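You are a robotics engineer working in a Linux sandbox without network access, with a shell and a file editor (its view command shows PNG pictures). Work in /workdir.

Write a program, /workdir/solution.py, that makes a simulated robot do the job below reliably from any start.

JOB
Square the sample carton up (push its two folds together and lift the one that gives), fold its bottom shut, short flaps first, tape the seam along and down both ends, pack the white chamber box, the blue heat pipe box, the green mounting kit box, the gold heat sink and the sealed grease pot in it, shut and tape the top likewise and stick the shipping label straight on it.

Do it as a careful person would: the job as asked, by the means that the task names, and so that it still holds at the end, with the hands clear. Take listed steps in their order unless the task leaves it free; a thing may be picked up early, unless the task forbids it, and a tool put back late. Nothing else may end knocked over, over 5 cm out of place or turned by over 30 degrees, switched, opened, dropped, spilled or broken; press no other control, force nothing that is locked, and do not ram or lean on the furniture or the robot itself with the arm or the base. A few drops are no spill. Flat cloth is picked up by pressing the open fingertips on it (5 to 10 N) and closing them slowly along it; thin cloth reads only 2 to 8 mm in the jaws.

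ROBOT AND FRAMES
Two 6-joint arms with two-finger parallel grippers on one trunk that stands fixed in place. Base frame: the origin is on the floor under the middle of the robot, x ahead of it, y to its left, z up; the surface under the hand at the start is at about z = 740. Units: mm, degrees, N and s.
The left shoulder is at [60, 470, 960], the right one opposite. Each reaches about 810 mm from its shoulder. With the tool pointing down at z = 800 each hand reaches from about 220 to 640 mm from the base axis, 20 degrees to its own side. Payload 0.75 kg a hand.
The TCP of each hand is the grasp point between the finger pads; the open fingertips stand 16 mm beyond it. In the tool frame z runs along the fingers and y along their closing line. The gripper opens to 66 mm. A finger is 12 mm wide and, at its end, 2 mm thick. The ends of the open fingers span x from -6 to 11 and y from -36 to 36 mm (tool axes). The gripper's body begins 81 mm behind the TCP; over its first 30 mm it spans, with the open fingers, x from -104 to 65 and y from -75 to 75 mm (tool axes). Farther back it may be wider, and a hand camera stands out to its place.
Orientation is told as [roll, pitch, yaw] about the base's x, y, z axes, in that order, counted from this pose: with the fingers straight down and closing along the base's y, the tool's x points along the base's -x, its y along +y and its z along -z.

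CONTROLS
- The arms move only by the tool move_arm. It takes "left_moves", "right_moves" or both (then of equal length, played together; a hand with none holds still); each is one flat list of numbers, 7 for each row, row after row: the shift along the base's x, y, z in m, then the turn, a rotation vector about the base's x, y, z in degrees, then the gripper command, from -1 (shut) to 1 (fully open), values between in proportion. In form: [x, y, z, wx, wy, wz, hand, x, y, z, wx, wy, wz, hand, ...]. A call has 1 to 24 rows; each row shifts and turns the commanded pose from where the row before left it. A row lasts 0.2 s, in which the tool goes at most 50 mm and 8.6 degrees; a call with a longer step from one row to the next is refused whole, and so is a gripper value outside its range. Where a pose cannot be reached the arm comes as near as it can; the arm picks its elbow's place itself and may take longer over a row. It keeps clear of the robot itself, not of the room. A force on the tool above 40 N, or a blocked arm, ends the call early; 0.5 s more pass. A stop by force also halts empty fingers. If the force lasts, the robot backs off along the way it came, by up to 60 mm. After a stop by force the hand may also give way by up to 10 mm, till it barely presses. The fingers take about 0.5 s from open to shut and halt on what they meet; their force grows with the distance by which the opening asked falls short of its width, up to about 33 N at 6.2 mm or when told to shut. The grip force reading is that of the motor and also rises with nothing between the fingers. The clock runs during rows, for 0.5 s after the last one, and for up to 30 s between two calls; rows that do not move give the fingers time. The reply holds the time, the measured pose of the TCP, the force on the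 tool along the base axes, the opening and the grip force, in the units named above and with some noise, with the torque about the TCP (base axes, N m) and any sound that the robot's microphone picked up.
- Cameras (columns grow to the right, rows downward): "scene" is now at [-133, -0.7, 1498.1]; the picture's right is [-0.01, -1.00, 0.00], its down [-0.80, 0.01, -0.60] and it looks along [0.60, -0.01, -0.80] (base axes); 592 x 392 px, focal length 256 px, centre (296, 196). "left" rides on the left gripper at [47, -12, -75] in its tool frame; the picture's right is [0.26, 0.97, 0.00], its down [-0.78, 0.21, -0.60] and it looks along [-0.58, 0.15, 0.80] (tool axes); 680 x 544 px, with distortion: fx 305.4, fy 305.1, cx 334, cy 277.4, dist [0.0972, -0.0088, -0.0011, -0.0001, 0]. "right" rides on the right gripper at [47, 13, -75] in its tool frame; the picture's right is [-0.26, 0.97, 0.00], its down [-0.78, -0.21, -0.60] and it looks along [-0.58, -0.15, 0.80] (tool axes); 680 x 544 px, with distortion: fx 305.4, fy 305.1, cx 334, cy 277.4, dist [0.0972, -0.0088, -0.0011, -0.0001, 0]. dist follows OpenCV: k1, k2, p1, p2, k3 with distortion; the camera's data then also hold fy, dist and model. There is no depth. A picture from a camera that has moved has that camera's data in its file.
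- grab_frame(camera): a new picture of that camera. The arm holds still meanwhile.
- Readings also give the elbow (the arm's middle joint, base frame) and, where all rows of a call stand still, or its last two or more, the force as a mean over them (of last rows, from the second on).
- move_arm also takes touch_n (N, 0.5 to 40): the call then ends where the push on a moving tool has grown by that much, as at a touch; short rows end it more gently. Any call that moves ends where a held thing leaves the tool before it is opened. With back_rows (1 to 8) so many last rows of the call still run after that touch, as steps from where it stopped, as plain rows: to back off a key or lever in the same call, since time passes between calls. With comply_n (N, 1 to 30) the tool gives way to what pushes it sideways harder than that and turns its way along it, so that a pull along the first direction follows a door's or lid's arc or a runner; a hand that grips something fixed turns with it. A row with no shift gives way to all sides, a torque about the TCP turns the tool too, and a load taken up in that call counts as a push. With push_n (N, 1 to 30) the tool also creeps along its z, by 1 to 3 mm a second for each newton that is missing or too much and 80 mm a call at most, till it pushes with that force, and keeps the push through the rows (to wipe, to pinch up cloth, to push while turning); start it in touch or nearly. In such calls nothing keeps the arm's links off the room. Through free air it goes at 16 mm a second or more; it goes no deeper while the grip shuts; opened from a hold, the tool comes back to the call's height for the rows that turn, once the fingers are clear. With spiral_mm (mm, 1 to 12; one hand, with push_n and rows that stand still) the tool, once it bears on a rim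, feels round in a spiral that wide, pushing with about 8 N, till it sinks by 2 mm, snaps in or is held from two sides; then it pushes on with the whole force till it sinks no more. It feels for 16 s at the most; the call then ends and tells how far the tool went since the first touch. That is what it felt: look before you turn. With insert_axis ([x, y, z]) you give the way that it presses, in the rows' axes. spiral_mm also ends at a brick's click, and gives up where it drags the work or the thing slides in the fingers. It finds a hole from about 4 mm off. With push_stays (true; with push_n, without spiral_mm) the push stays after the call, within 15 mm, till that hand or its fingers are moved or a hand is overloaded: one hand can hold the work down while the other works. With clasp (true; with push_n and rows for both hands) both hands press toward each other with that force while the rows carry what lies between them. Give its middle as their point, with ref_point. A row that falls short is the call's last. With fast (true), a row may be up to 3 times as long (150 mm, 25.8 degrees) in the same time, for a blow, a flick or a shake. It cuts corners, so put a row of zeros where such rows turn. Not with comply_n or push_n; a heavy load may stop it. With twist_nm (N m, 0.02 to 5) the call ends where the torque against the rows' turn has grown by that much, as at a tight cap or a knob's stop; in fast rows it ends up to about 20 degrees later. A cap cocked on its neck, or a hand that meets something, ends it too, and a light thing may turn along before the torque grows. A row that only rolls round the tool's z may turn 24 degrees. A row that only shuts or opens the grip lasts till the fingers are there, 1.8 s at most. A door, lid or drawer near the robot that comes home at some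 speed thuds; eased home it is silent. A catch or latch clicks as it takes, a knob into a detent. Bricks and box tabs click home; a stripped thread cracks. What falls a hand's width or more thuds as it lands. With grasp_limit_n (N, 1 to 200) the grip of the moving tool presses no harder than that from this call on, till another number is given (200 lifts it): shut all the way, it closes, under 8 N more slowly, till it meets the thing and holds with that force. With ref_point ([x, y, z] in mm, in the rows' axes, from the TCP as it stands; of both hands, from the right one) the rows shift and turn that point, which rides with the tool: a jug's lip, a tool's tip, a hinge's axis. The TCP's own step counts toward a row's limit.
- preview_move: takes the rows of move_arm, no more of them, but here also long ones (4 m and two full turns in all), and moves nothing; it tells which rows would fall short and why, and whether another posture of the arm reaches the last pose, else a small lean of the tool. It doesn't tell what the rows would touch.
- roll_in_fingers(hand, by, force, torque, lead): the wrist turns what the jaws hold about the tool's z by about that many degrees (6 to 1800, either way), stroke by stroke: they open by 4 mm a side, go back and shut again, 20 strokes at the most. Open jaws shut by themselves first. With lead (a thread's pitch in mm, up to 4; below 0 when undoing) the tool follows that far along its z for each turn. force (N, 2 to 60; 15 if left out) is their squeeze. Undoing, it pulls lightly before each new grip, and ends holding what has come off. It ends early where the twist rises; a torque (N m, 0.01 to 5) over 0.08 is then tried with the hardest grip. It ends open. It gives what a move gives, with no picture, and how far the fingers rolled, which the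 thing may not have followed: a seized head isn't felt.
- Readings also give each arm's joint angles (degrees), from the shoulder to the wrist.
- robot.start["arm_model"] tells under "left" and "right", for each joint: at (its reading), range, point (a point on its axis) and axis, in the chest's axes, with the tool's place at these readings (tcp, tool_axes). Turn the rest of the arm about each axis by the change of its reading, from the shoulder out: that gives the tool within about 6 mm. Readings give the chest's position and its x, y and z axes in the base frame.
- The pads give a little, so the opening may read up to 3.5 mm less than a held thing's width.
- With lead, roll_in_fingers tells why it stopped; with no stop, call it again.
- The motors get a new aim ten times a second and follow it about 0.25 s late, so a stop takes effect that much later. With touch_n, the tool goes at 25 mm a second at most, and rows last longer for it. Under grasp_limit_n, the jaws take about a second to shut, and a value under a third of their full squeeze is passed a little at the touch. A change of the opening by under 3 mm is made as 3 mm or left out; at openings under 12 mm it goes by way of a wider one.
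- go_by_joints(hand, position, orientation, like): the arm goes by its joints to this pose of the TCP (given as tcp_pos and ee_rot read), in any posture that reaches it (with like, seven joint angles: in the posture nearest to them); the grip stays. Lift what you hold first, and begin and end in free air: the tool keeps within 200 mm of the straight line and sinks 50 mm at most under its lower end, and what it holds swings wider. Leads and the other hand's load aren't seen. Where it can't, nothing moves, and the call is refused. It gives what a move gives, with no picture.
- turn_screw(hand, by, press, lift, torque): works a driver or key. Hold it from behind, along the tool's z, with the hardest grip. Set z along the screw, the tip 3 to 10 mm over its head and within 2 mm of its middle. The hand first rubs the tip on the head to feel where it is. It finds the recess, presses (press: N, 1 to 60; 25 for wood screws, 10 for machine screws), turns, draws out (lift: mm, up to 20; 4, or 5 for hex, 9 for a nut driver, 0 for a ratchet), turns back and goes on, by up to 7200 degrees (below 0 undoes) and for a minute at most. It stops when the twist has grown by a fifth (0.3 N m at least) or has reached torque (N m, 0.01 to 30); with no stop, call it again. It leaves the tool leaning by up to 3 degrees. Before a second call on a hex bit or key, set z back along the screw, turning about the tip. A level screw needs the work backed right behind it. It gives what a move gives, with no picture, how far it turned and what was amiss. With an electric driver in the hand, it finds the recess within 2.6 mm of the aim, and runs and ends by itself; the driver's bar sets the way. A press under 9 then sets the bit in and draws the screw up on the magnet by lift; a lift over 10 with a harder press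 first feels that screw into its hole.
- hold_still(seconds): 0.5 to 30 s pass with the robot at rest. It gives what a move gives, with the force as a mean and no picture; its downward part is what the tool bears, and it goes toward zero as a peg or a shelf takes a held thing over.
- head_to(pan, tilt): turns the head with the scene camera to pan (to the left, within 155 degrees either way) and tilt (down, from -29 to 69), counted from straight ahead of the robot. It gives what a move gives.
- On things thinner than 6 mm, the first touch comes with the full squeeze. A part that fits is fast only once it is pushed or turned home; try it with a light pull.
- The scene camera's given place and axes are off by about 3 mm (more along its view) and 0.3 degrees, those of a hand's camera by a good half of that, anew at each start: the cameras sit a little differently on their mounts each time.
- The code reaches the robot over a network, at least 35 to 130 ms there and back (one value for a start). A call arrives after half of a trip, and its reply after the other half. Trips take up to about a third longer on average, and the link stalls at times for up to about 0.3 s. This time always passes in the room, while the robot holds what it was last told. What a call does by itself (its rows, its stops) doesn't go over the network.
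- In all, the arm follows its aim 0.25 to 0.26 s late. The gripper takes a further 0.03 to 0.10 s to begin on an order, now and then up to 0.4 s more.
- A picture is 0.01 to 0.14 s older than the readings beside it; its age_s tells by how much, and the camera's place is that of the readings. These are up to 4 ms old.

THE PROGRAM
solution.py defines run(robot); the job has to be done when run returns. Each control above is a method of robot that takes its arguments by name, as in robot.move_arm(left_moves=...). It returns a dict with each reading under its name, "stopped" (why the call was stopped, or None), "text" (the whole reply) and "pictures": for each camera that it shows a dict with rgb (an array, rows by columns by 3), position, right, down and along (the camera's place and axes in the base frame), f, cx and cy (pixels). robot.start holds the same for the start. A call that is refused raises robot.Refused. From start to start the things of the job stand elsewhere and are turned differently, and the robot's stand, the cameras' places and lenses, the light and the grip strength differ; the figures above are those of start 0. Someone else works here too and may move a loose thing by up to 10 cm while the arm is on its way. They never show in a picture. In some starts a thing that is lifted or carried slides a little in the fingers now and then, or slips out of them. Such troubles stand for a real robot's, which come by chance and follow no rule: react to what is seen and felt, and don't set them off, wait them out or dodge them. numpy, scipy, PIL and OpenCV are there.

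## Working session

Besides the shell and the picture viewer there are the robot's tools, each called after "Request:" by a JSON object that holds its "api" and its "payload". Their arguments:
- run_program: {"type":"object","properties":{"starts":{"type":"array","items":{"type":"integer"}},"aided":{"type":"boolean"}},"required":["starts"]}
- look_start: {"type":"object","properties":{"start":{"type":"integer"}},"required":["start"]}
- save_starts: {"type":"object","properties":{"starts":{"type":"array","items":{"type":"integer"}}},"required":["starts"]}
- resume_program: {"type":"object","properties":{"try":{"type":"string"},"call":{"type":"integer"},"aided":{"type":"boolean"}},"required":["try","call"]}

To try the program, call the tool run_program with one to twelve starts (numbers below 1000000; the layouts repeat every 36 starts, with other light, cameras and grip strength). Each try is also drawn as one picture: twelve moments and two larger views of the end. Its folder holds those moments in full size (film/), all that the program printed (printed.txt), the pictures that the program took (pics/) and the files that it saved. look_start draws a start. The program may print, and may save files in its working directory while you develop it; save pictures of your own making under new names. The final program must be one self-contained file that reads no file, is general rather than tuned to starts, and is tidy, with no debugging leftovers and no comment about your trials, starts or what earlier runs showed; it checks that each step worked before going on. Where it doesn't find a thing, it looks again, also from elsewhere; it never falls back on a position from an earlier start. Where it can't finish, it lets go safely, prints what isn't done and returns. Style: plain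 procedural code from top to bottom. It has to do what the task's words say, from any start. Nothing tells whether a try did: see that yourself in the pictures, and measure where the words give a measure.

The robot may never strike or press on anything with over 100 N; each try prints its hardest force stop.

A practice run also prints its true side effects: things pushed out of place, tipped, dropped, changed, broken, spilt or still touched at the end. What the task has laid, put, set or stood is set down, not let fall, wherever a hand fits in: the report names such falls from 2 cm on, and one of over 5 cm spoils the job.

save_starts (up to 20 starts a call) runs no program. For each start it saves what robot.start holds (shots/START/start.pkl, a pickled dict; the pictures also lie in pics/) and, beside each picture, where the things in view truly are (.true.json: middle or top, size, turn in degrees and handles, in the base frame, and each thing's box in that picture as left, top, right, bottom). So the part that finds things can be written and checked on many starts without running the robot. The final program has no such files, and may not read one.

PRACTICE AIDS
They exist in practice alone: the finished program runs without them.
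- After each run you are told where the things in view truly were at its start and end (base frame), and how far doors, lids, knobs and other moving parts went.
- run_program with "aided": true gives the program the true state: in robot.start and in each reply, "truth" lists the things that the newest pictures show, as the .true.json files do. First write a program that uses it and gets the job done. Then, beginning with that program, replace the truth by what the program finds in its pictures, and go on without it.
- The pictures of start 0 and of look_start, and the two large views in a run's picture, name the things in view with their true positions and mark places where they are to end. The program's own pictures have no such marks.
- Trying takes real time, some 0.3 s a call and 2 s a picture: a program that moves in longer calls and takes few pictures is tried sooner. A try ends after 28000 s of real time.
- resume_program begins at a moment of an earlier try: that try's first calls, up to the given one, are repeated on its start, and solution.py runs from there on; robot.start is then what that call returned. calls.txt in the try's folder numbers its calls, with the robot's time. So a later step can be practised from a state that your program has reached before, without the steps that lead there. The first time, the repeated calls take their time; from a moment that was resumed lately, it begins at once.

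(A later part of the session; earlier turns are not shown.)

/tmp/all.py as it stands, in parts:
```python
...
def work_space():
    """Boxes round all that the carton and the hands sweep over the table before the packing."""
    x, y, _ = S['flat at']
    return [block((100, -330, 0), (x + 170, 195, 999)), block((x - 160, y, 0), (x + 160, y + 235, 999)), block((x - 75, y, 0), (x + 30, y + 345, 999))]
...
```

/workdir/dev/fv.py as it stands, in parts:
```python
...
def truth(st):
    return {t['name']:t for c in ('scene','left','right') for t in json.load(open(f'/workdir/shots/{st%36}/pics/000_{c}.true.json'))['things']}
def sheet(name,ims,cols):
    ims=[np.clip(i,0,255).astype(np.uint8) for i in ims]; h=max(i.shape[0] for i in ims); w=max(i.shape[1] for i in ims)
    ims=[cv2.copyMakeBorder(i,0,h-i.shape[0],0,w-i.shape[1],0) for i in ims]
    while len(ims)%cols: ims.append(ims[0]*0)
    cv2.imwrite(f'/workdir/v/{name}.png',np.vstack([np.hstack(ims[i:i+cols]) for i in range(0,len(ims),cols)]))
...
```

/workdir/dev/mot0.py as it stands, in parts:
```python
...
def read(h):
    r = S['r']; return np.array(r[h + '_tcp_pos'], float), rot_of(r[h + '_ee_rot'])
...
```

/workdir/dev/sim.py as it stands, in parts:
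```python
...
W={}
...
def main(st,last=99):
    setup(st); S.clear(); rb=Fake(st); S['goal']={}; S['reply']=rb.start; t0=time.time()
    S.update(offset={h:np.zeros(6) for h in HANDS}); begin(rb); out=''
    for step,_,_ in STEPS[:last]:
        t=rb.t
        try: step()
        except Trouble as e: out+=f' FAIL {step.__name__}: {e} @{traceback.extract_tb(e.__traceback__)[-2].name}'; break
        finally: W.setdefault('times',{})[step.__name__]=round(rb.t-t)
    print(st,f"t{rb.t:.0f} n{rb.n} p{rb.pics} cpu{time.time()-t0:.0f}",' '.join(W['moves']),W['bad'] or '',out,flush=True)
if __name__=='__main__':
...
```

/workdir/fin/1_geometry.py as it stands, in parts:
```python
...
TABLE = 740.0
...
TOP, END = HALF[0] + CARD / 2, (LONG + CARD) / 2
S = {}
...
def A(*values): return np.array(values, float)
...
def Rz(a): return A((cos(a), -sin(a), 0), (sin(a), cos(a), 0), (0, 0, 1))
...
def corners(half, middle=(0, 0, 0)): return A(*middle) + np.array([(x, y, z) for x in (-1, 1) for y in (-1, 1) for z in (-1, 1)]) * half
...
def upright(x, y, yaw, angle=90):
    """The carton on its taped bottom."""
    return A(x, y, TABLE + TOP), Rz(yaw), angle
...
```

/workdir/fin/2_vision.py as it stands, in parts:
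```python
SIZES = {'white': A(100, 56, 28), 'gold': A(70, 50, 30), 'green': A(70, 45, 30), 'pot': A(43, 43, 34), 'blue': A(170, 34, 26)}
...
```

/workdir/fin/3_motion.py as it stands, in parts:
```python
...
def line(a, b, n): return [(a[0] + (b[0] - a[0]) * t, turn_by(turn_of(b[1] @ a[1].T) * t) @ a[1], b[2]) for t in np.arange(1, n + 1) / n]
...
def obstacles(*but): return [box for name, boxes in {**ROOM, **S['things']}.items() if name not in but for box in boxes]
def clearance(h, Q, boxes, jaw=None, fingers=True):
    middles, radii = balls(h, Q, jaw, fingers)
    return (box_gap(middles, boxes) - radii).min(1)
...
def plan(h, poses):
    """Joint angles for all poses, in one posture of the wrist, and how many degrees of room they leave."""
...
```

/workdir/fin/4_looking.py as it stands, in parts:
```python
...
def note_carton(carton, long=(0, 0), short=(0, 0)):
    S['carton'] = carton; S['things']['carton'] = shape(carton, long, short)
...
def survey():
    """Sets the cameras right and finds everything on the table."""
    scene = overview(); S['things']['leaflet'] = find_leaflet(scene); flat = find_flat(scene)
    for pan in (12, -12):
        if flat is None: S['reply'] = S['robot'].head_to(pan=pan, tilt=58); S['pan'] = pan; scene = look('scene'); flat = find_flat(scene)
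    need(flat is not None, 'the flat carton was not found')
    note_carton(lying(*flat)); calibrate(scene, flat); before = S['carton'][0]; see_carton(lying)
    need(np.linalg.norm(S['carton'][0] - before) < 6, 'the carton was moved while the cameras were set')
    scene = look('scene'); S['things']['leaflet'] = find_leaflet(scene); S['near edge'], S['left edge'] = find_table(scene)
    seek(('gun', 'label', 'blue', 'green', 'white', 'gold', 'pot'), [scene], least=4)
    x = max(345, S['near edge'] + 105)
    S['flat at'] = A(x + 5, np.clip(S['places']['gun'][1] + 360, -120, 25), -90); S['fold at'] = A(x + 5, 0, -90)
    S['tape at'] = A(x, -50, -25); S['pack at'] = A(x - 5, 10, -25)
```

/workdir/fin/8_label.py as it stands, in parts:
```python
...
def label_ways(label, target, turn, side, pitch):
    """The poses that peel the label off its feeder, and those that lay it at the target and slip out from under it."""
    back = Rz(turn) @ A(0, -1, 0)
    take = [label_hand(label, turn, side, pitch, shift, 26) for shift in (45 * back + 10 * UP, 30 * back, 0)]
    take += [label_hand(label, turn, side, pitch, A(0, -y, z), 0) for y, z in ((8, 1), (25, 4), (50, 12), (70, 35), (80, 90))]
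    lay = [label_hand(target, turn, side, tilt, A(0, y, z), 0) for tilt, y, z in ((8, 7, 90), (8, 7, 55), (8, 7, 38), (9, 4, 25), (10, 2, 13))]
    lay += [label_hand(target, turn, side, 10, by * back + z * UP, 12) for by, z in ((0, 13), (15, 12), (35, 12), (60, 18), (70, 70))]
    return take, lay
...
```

```bash
cd /workdir; python3 - <<'EOF'
s=open('dev/sim.py').read()
s=s.replace("W['bad'] or ''","{k:v for k,v in W['bad'].items() if not (k.endswith('carton') and k.split(':')[0] in ('fold_short','fold_long','release_long','shut_top','set_down')) and not (k=='lay_tape:r-robot' and v>-17)} or ''")
open('dev/sim.py','w').write(s)
EOF
export OMP_NUM_THREADS=1 OPENBLAS_NUM_THREADS=1; (timeout 550 python3 dev/sim.py 6:21 > /tmp/s1.txt 2>&1 &  timeout 550 python3 dev/sim.py 21:36 > /tmp/s2.txt 2>&1; wait); cat /tmp/s1.txt /tmp/s2.txt | grep -v "^{" | tr -d "'"
python3 - <<'EOF'
exec(open('/workdir/dev/fv.py').read())
print([(st,[int(v) for v in (*truth(st)['shipping label']['centre'][:2],truth(st)['shipping label']['yaw'])]) for st in range(36) if 'shipping label' in truth(st)])
EOF
```

```text
6 t604 n241 p53 cpu5 goL0[385,545] whL-5 goL-15 grL-5 poL-5 blL0 {square_up:r-gun: 2, clasp:l-carton: -28, clasp:r-gun: 1}  FAIL stick_label: the label cannot be reached @label_plan
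7 t709 n274 p56 cpu7 grL0[335,470] goL25[435,470] whL-5 goL-15 grL5 poL-5 blL0 {square_up:r-gun: 2} 
8 t720 n285 p57 cpu9 whL0[335,470] goL0[335,370] blL20[460,445] whL5 goL-15 grL-5 poL-5 blL0 {square_up:r-gun: 2} 
9 t136 n71 p20 cpu5 goL0[335,370] grL30[460,395] whL0[460,270]   FAIL clear_table: no hand can move the blue thing @set_aside
10 t115 n59 p19 cpu6 poL0[335,445] grL0[410,395]   FAIL clear_table: no hand can move the blue thing @set_aside
11 t689 n266 p55 cpu6 whL0[285,320] whL-5 goL-15 grR-25 poL-30 blL0  
12 t109 n59 p19 cpu4 blL0[335,395] whL0[335,295]   FAIL clear_table: no hand can move the gold thing @set_aside
13 t701 n273 p56 cpu9 poL0[335,470] grL-5[410,395] whL-5 goL-15 grL-5 poL-5 blL0 {square_up:r-gun: 2, clasp:l-carton: -28, clasp:r-gun: -4, move_good:l-robot: -14, stick_label:r-carton: -21} 
14 t732 n293 p58 cpu12 whL0[335,420] poL0[335,320] blL0[485,370] goL-45[560,295] whL5 goL-15 grL-5 poL-5 blL0 {square_up:r-gun: 2, stick_label:r-carton: -5} 
15 t727 n277 p56 cpu8 goL0[285,320] blL10[485,370] whL-5 goL-15 grR-25 poL-5 blL0 {square_up:r-gun: 2} 
16 t754 n305 p59 cpu13 whL0[335,420] poL0[435,445] grL0[435,345] goR-40[290,200] goL0[310,320] whL5 goL-15 grL-5 poL-5 blL0 {square_up:r-gun: 2, stick_label:r-carton: -5} 
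17 t730 n286 p57 cpu10 goL0[335,495] whL0[435,495] grL-45[535,420] whL-5 goL10 grL-5 poL-5 blL0 {square_up:r-gun: 2, stick_label:r-carton: -14} 
18 t743 n294 p58 cpu11 whL0[335,470] blL0[360,370] poL0[435,470] grL-20[510,395] whL5 goL-15 grL-5 poL-5 blL0 {square_up:r-gun: 2} 
19 t698 n272 p56 cpu7 blL0[335,445] whL0[435,370] whL-5 goL-15 grR-15 poL-5 blL0  
20 t694 n272 p56 cpu9 whL0[335,420] poL0[435,445] whL5 goL-15 grR-30 poL-5 blL0 {square_up:r-gun: 2} 
21 t757 n299 p58 cpu11 whL10[285,445] grL0[385,495] goR35[315,175] goL0[335,345] whL-5 goL-15 grL-5 poL-5 blL0  
22 t718 n279 p56 cpu8 grL0[335,470] whL0[410,370] whL-5 goL-15 grL-5 poL-5 blL-25 {square_up:r-gun: 2, lay_tape:r-leaflet: -1, stick_label:r-carton: -13} 
23 t739 n294 p58 cpu11 whL0[360,420] blL0[435,320] grL0[310,270] goL40[535,320] whL5 goL-15 grL5 poL-5 blL0 {square_up:r-gun: 2} 
24 t609 n239 p53 cpu6 goL0[360,420] whL-5 goL-15 grL-5 poL-5 blL0 {square_up:r-gun: 2, clasp:l-carton: -28, clasp:r-gun: -4}  FAIL stick_label: the label cannot be reached @label_plan
25 t706 n274 p56 cpu8 blL0[335,445] whL0[310,270] whL-25 goL-15 grL-5 poL-5 blL0 {square_up:r-gun: 2} 
26 t660 n253 p54 cpu5 whL-5 goL10 grL-5 poL-5 blL0 {square_up:r-gun: 2, clasp:l-carton: -28, clasp:r-gun: -4, move_good:l-robot: -9, stick_label:r-carton: -29} 
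27 t715 n274 p56 cpu9 whL-10[285,395] grL20[410,445] whL-5 goL-15 grL-5 poL-5 blL0 {square_up:r-gun: 2} 
28 t125 n70 p21 cpu4 goL0[310,370] whL0[310,270] blL0[460,395]   FAIL place_flat: the left hand cannot follow its way from [432. -91. 821.] @reach
29 t708 n280 p57 cpu9 whL0[335,470] goL-20[360,370] grL0[460,495] whL5 goL-15 grL-5 poL-5 blL0  
30 t707 n274 p56 cpu7 grL30[335,470] whL0[460,470] whL-5 goL-25 grL0 poL-5 blL-10  
31 t104 n59 p19 cpu5 goL0[335,470] blL0[485,470]   FAIL clear_table: no hand can move the green thing @set_aside
32 t714 n283 p56 cpu9 whL0[510,420] grR-25[290,150] grL5[310,445] whL-5 goL-15 grL5 poL-5 blL0 {square_up:r-gun: 2} 
33 t717 n284 p57 cpu8 goL0[410,370] blL0[335,545] grL-20[460,470] whL-5 goL-15 grL-5 poL-5 blL0 {square_up:r-gun: 2, stick_label:r-carton: -28} 
34 t136 n72 p21 cpu4 whL0[335,370] grL20[460,395] goL0[310,270]   FAIL place_flat: the left hand cannot follow its way from [476. -81. 821.] @reach
35 t755 n298 p58 cpu11 whL0[335,370] goL0[460,370] poL0[360,270] grL25[560,370] whL-5 goL-15 grL-5 poL-5 blL0  
[(0, [605, -424, -77]), (1, [689, -315, -78]), (2, [592, -489, -91]), (3, [738, -257, -119]), (4, [639, -388, -83]), (5, [623, -363, -89]), (6, [711, -179, -90]), (7, [599, -303, -118]), (8, [633, -328, -55]), (9, [670, -459, -72]), (10, [575, -333, -91]), (11, [620, -445, -90]), (12, [620, -445, -90]), (13, [602, -248, -111]), (14, [588, -340, -87]), (15, [588, -405, -88]), (16, [573, -338, -88]), (17, [620, -253, -104]), (18, [675, -297, -76]), (19, [657, -396, -96]), (20, [663, -350, -101]), (21, [636, -358, -101]), (22, [611, -260, -99]), (23, [613, -393, -67]), (24, [633, -211, -112]), (25, [637, -409, -114]), (26, [570, -245, -90]), (27, [626, -420, -63]), (28, [737, -415, -109]), (29, [680, -353, -73]), (30, [670, -345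, -90]), (31, [701, -358, -53]), (32, [570, -395, -90]), (33, [570, -295, -90]), (34, [703, -439, -94]), (35, [647, -476, -67])]
```

```bash
cd /workdir; cat > /tmp/d.py <<'EOF'
import sys; sys.argv=['x']; __name__='x'
exec(open('/workdir/dev/sim.py').read())
ims=[]
for st in (9,10,12,31,28,13):
    main(st,2)
    im=np.full((330,560,3),255,np.uint8)
    def px(p): return np.round(np.c_[(640-p[:,1])*0.45,(830-p[:,0])*0.45]).astype(np.int32)
    for n,bs in [('keep',work_space()),*S['things'].items()]:
        for m,R,hf in bs:
            cv2.polylines(im,[cv2.convexHull(px(m+corners(hf)@R.T))],True,(200,200,200) if n=='keep' else (0,0,0))
        if bs: cv2.putText(im,n[:3],tuple(px(bs[0][0][None])[0]),0,0.4,(0,0,255))
    cv2.line(im,tuple(px(A((0,S['left edge'],0)))[0]),tuple(px(A((900,S['left edge'],0)))[0]),(255,0,0)); cv2.putText(im,str(st),(3,14),0,0.5,(0,0,0))
    ims.append(im); print({n:p.round().tolist() for n,p in S['places'].items() if n in SIZES})
sheet('a',ims,3)
EOF
timeout 500 python3 /tmp/d.py | tr -d "'"
```

```text
9 t136 n71 p20 cpu6 goL0[335,370] grL30[460,395] whL0[460,270]   FAIL clear_table: no hand can move the blue thing @set_aside
{blue: [640.0, -83.0, 96.0], pot: [365.0, 286.0, 178.0], gold: [335.0, 370.0, 30.0], green: [460.0, 395.0, 0.0], white: [460.0, 270.0, 60.0]}
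10 t115 n59 p19 cpu6 poL0[335,445] grL0[410,395]   FAIL clear_table: no hand can move the blue thing @set_aside
{blue: [614.0, 69.0, 72.0], white: [272.0, 257.0, 48.0], gold: [519.0, 330.0, -31.0], pot: [335.0, 445.0, 0.0], green: [410.0, 395.0, 90.0]}
12 t109 n59 p19 cpu4 blL0[335,395] whL0[335,295]   FAIL clear_table: no hand can move the gold thing @set_aside
{green: [633.0, -178.0, -169.0], gold: [600.0, -34.0, -32.0], pot: [645.0, 92.0, -96.0], blue: [335.0, 395.0, 0.0], white: [335.0, 295.0, 0.0]}
31 t104 n59 p19 cpu5 goL0[335,470] blL0[485,470]   FAIL clear_table: no hand can move the green thing @set_aside
{green: [645.0, 105.0, 88.0], white: [301.0, 366.0, -18.0], pot: [453.0, 395.0, 91.0], gold: [335.0, 470.0, 0.0], blue: [485.0, 470.0, 0.0]}
28 t123 n69 p20 cpu3 goL0[310,370] whL0[310,270] blL0[460,395]  
{green: [402.0, 327.0, -20.0], pot: [597.0, 100.0, 127.0], gold: [310.0, 370.0, 60.0], white: [310.0, 270.0, 0.0], blue: [460.0, 395.0, 0.0]}
13 t113 n60 p19 cpu5 poL0[335,470] grL-5[410,395]  
{blue: [465.0, 500.0, -79.0], white: [225.0, 400.0, 96.0], gold: [601.0, 249.0, -105.0], pot: [335.0, 470.0, 0.0], green: [410.0, 395.0, 120.0]}
```

View /workdir/v/a.png

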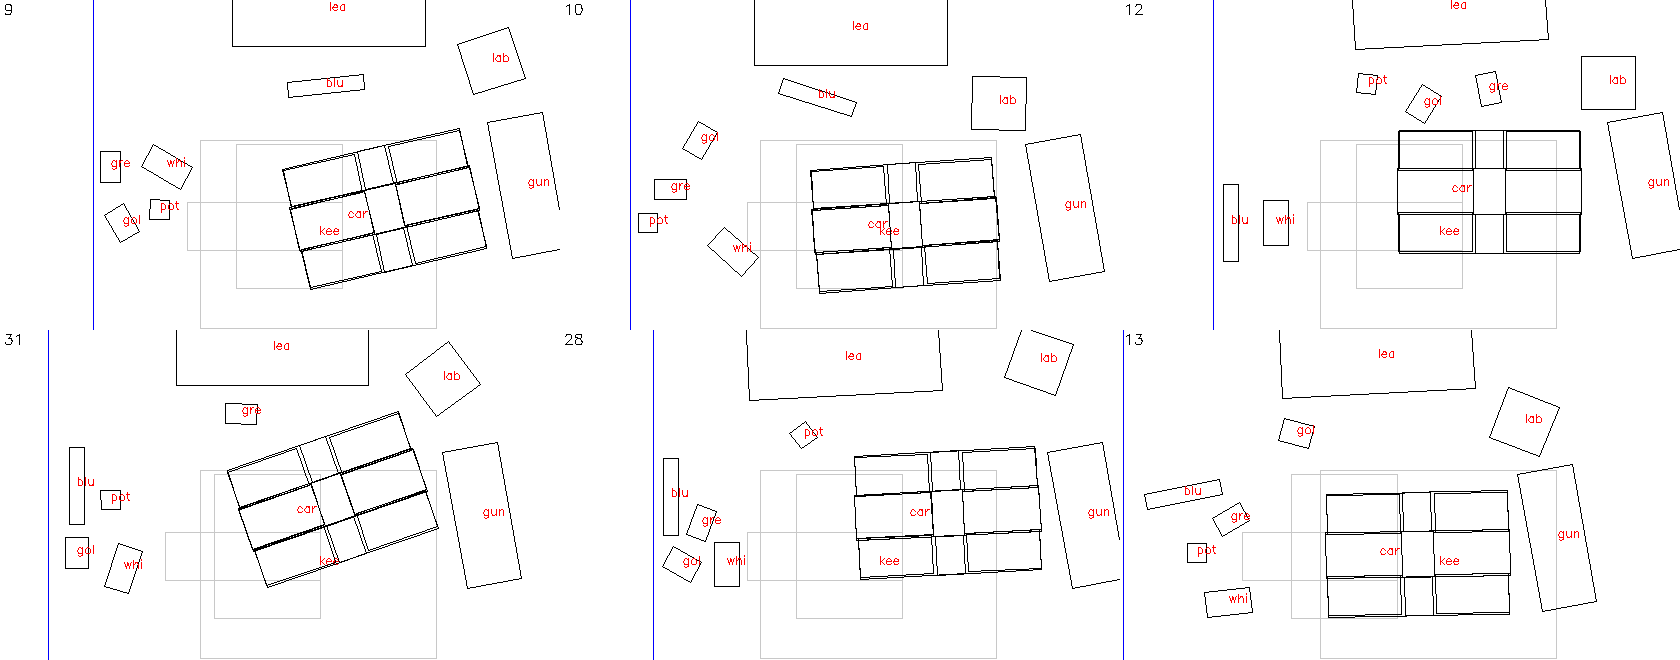

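```bash
cd /workdir; cat > /tmp/d.py <<'EOF'
import sys; sys.argv=['x']; __name__='x'
exec(open('/workdir/dev/sim.py').read())
for st in (3,6,24,13,26):
    main(st,1); carton=upright(*S['pack at']); note_carton(carton,(90,90),(90,90)); p,R,_=carton
    x,y,yaw=S['places']['label']; label=A(x,y,TABLE+75),Rz(yaw); print(S['places']['label'],S['pack at'])
    for turn in (-70,-50,-30,-10,10,30,50,70,90):
        target=p+R@A(0,-41,TOP),R@Rz(-90*np.sign(turn)); o=''
        for side in (1,-1):
            o+=' | '
            for pitch in (14,20,26,32,40,48):
                take,lay=label_ways(label,target,turn,side,pitch); Q,room=plan('right',take)
                o+=' -' if Q is None else f" {room:.0f}/{clearance('right',Q,obstacles('label'),26).min():.0f}{'n' if Q[0,4]<0 else ''}"
            Q,room=plan('right',lay); o+=' LAY'+(' -' if Q is None else f" {room:.0f}/{clearance('right',Q,obstacles('carton'),26).min():.0f}{'n' if Q[0,4]<0 else ''}")
        print(turn,o)
EOF
timeout 500 python3 /tmp/d.py | tr -d "'"; sed -n 1,40p runs/026_start108/log.txt | cut -c1-200
```

```text
3 t71 n38 p17 cpu0   
[ 738. -257. -119.] [374.  10. -25.]
-70  |  - - - - - - LAY 29/37 |  - - - - - - LAY 29/38
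-50  |  - - - - - - LAY 25/47 |  - - - - - - LAY 24/47
-30  |  - - - - - - LAY 15/53 |  - - - - - - LAY 15/53
-10  |  - - - - - - LAY - |  - - - - - - LAY -
10  |  11/19 14/32 15/38 17/45 18/54 18/55 LAY 16/-37 |  12/17 14/28 16/39 14/49 19/54n 19/55n LAY 17/-37
30  |  17/3 19/10 21/18 14/24 5/33 0/36 LAY 26/-40 |  17/6 19/13 21/19 14/21 5/28 -0/36n LAY 27/-40
50  |  17/-27n 19/-24n 20/-19n 18/-18n 9/-7 4/5 LAY 32/-38 |  17/-32n 19/-29n 20/-24n 18/-22n 10/-10 6/1 LAY 32/-39
70  |  12/-46 13/-46 14/-44 15/-39 12/-30 16/-21n LAY 22/-31 |  12/-46 13/-46 13/-46 14/-41 15/-33 15/-35 LAY 21/-27
90  |  2/-47 2/-46 2/-45 2/-47 2/-45n 2/-46n LAY 15/-5n |  1/-46 1/-47 1/-46 1/-46 1/-48 1/-45 LAY 15/-4n
6 t72 n39 p17 cpu0   
[ 711. -179.  -90.] [340.  10. -25.]
-70  |  - - - - - - LAY 31/17 |  - - - - - - LAY 31/16
-50  |  - - - - - - LAY 28/14 |  - - - - - - LAY 27/15
-30  |  - - - - - - LAY 20/26 |  - - - - - - LAY 19/28
-10  |  7/-10 9/11 10/33 11/36 10/44 7/57 LAY 4/56 |  8/-10 10/12 10/33 12/37n 11/46n 9/59 LAY 3/56
10  |  18/-5 21/-5 16/-2 8/7 4/23 7/39 LAY 16/-37 |  19/-10 21/-10 16/-6 8/5 4/21n 6/37 LAY 16/-37
30  |  3/-40 6/-29 11/-17 10/-5 4/10n 7/25 LAY 26/-40 |  4/-40 7/-29 12/-18 10/-7 5/9 7/24 LAY 27/-40
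50  |  13/-38 15/-32 16/-29 11/-20 17/-7n 17/5n LAY 32/-44 |  13/-36 14/-33 15/-28 16/-22 16/-10 16/2 LAY 32/-45
70  |  2/-38 3/-31 3/-29 4/-27n 4/-18n 3/-16n LAY 29/-47 |  1/-34 2/-32 2/-25 3/-29 2/-21 2/-14 LAY 28/-45
90  |  - - - - - - LAY 12/-19n |  - - - - - - LAY 12/-15n
24 t71 n37 p17 cpu0   
[ 633. -211. -112.] [340.  10. -25.]
-70  |  - - - - - - LAY 31/9 |  - - - - - - LAY 31/8
-50  |  - - - - - - LAY 28/7 |  - - - - - - LAY 27/7
-30  |  - - - - - - LAY 20/19 |  - - - - - - LAY 19/21
-10  |  4/-24 6/-20 8/-20 10/-10 11/0 10/14 LAY 4/48 |  5/-24 8/-19 10/-21 7/-9 12/0n 12/15n LAY 3/48
10  |  21/-9 24/6 27/14 29/17 27/19 24/28 LAY 16/-37 |  22/6 25/15 27/19 28/21 16/23 24/31n LAY 16/-37
30  |  25/-5 28/-2 29/-1 23/4 13/15 3/22 LAY 26/-40 |  25/-9 27/-7 28/-6 23/-1 14/12 3/22 LAY 27/-40
50  |  24/-46n 27/-38n 29/-29n 27/-20n 4/-7 13/5 LAY 32/-44 |  24/-47n 26/-39n 28/-31n 27/-22n 5/-10 13/1 LAY 32/-45
70  |  20/-47 21/-47 22/-44 23/-39 24/-30 14/-21 LAY 29/-47 |  20/-47 21/-47 22/-46 23/-41 24/-33 24/-31 LAY 28/-45
90  |  13/-47 13/-45 13/-48 13/-47 13/-45 9/-46 LAY 12/-19n |  12/-48 12/-45 12/-46 12/-46 12/-46 12/-46 LAY 12/-15n
13 t73 n39 p17 cpu0   
[ 602. -248. -111.] [340.  10. -25.]
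-70  |  - - - - - - LAY 31/9 |  - - - - - - LAY 31/8
-50  |  - - - - - - LAY 28/7 |  - - - - - - LAY 27/7
-30  |  - - - - - - LAY 20/19 |  - - 1/-21 2/-18n 3/-10n 2/3n LAY 19/21
-10  |  13/-27 16/-18 18/-19 20/-17 22/-12 22/5 LAY 4/45 |  14/-28 17/-19 19/-19 15/-18 6/-12 23/5n LAY 3/45
10  |  26/-7 30/-2 32/-0 33/1 25/3 20/5 LAY 16/-37 |  27/-4 30/-3 33/-0 33/1 23/3 7/5 LAY 16/-37
30  |  21/-38 21/-29 20/-17 20/-5 14/2 4/4 LAY 26/-40 |  20/-40 20/-29 19/-18 18/-7 14/2 4/4 LAY 27/-40
50  |  27/-46n 30/-38n 32/-29n 32/-20n 10/-7 18/3 LAY 32/-44 |  27/-47n 29/-39n 32/-31n 4/-22 11/-10 19/2 LAY 32/-45
70  |  23/-47 24/-47 25/-44 26/-39 27/-30 15/-21 LAY 29/-47 |  22/-47 23/-47 24/-46 25/-41 26/-33 27/-24 LAY 28/-45
90  |  15/-47 15/-45 15/-48 15/-47 15/-45 12/-47 LAY 12/-19n |  15/-48 15/-45 15/-46 15/-47 15/-46 15/-46 LAY 12/-15n
26 t72 n39 p17 cpu0   
[ 570. -245.  -90.] [340.  10. -25.]
-70  |  - - - - - - LAY 31/9 |  - - - - - - LAY 31/8
-50  |  4/-39 5/-36 6/-27 7/-20 8/-20 7/-20 LAY 28/7 |  5/-39 6/-35 8/-25 5/-21 9/-21n 8/-20n LAY 27/7
-30  |  18/-29 20/-28 22/-24 23/-18 25/-9 25/0 LAY 20/19 |  18/-21 21/-22 23/-16 15/-10 5/-1 26/9n LAY 19/21
-10  |  26/-29 29/-19 32/-8 34/2 33/14 31/20 LAY 4/18 |  26/13 29/14 32/13 24/15 10/19 31/20n LAY 3/18
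10  |  19/-36 20/-23 21/-10 21/1 11/3 1/5 LAY 16/-37 |  18/-36 19/-23 20/-10 20/1 10/3 1/5n LAY 16/-37
30  |  30/-40n 4/-29 7/-17 12/-5 12/2 8/4n LAY 26/-40 |  30/-40n 5/-29 8/-18 13/-7 13/2 9/4 LAY 27/-40
50  |  27/-42 29/-38 31/-29 33/-20 17/-7 36/3n LAY 32/-44 |  26/-43 29/-36 31/-31 33/-22 34/-10 35/2 LAY 32/-45
70  |  20/-35 21/-31 22/-31 23/-28 15/-23 5/-20 LAY 29/-47 |  19/-32 20/-32 21/-29 22/-27 23/-21 23/-20 LAY 28/-45
90  |  10/-25 10/-24 10/-23 10/-22 8/-21 10/-21n LAY 12/-19n |  9/-25 9/-24 9/-23 9/-22 9/-21 9/-21 LAY 12/-15n
[226] goal [333.7 -25.58 845.3]
[226] -3.36 (-40 -1 40) [32 30 120 -94 53 -154] [29 38 95 87 85 -47]
[230] at label [[605 -424 815] -77 0 [814 816]] w 25.8 tcp [ 543. -404.  824.] l [-4 2 -1] [2 -1 0] r [0 0 0] [-7 -2 4]
[233] taken [[506 -441 865] -84 53 [818 911]] w 0 tcp [ 462. -420.  912.] l [-4 2 -1] [1 0 0] r [-3 2 -2] [7 3 -6]
[236] over [[336 -35 910] 66 26 [886 933]] w 0 tcp [367. -78. 934.] l [-5 2 -1] [2 1 0] r [-1 -1 -4] [-1 -1 4]
[236] CHECKPOINT over 026_start108 236
[238] lay [[338 -32 865] 66 23 [845 886]] w 0 tcp [370. -77. 886.] l [-5 2 -1] [0 0 0] r [1 0 1] [-7 -4 3]
[239] lay [[338 -31 858] 67 16 [845 872]] w 0 tcp [371. -77. 872.] l [-5 2 -1] [0 0 0] r [0 1 0] [-4 -2 4]
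[240] lay [[339 -31 853] 67 10 [845 862]] w 0 tcp [372. -78. 862.] l [-5 2 -1] [1 -1 0] r [0 0 0] [-7 -4 5]
[241] lay [[339 -31 853] 67 10 [845 862]] w 0 tcp [373. -78. 862.] l [-5 2 -1] [0 0 0] r [-1 1 7] [-12 -7 13]
[243] thumb [[339 -31 853] 67 10 [845 862]] w 0 tcp [373. -78. 862.] l [-2 0 -3] [-6 9 0] r [0 1 7] [-10 -6 11]
[245] pressed [[347 -34 853] 67 15 [845 862]] w 0 tcp [379. -82. 861.] l [-11 -5 14] [-17 18 15] r [5 -3 7] [-6 -10 10]
[246] opened [[346 -32 857] 67 0 [845 870]] w 11.2 tcp [379. -80. 867.] l [-6 -5 13] [-12 9 10] r [5 -1 11] [0 -1 1]
[248] out [[348 -34 847] 67 0 [845 850]] w 12 tcp [ 389. -110.  856.] l [-6 -6 13] [-10 10 10] r [-1 0 0] [-8 -2 4]
[249] away [[348 -34 847] 67 0 [845 850]] w 12 tcp [ 404. -141.  916.] l [-6 -6 13] [-10 8 10] r [-3 0 -2] [10 4 -5]
[251] wiped [[469 -78 846] 78 0 [845 847]] w 12 tcp [ 403. -142.  918.] l [1 0 2] [-2 3 -6] r [-3 -1 0] [7 2 -5]
[252] wiped [[515 -98 846] 79 0 [845 847]] w 12 tcp [ 403. -142.  919.] l [0 0 1] [1 0 -5] r [-3 -1 1] [6 3 -4]
[254] done [[515 -98 846] 79 0 [845 847]] w 12 tcp [ 403. -143.  919.] l [0 0 2] [-2 2 -6] r [-3 -1 1] [5 2 -4]
[256] end [[515 -98 846] 79 0 [845 847]] w 65.9 tcp [ 321. -374. 1063.] l [-3 0 -1] [7 -3 3] r [-1 0 -1] [7 2 4]
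```

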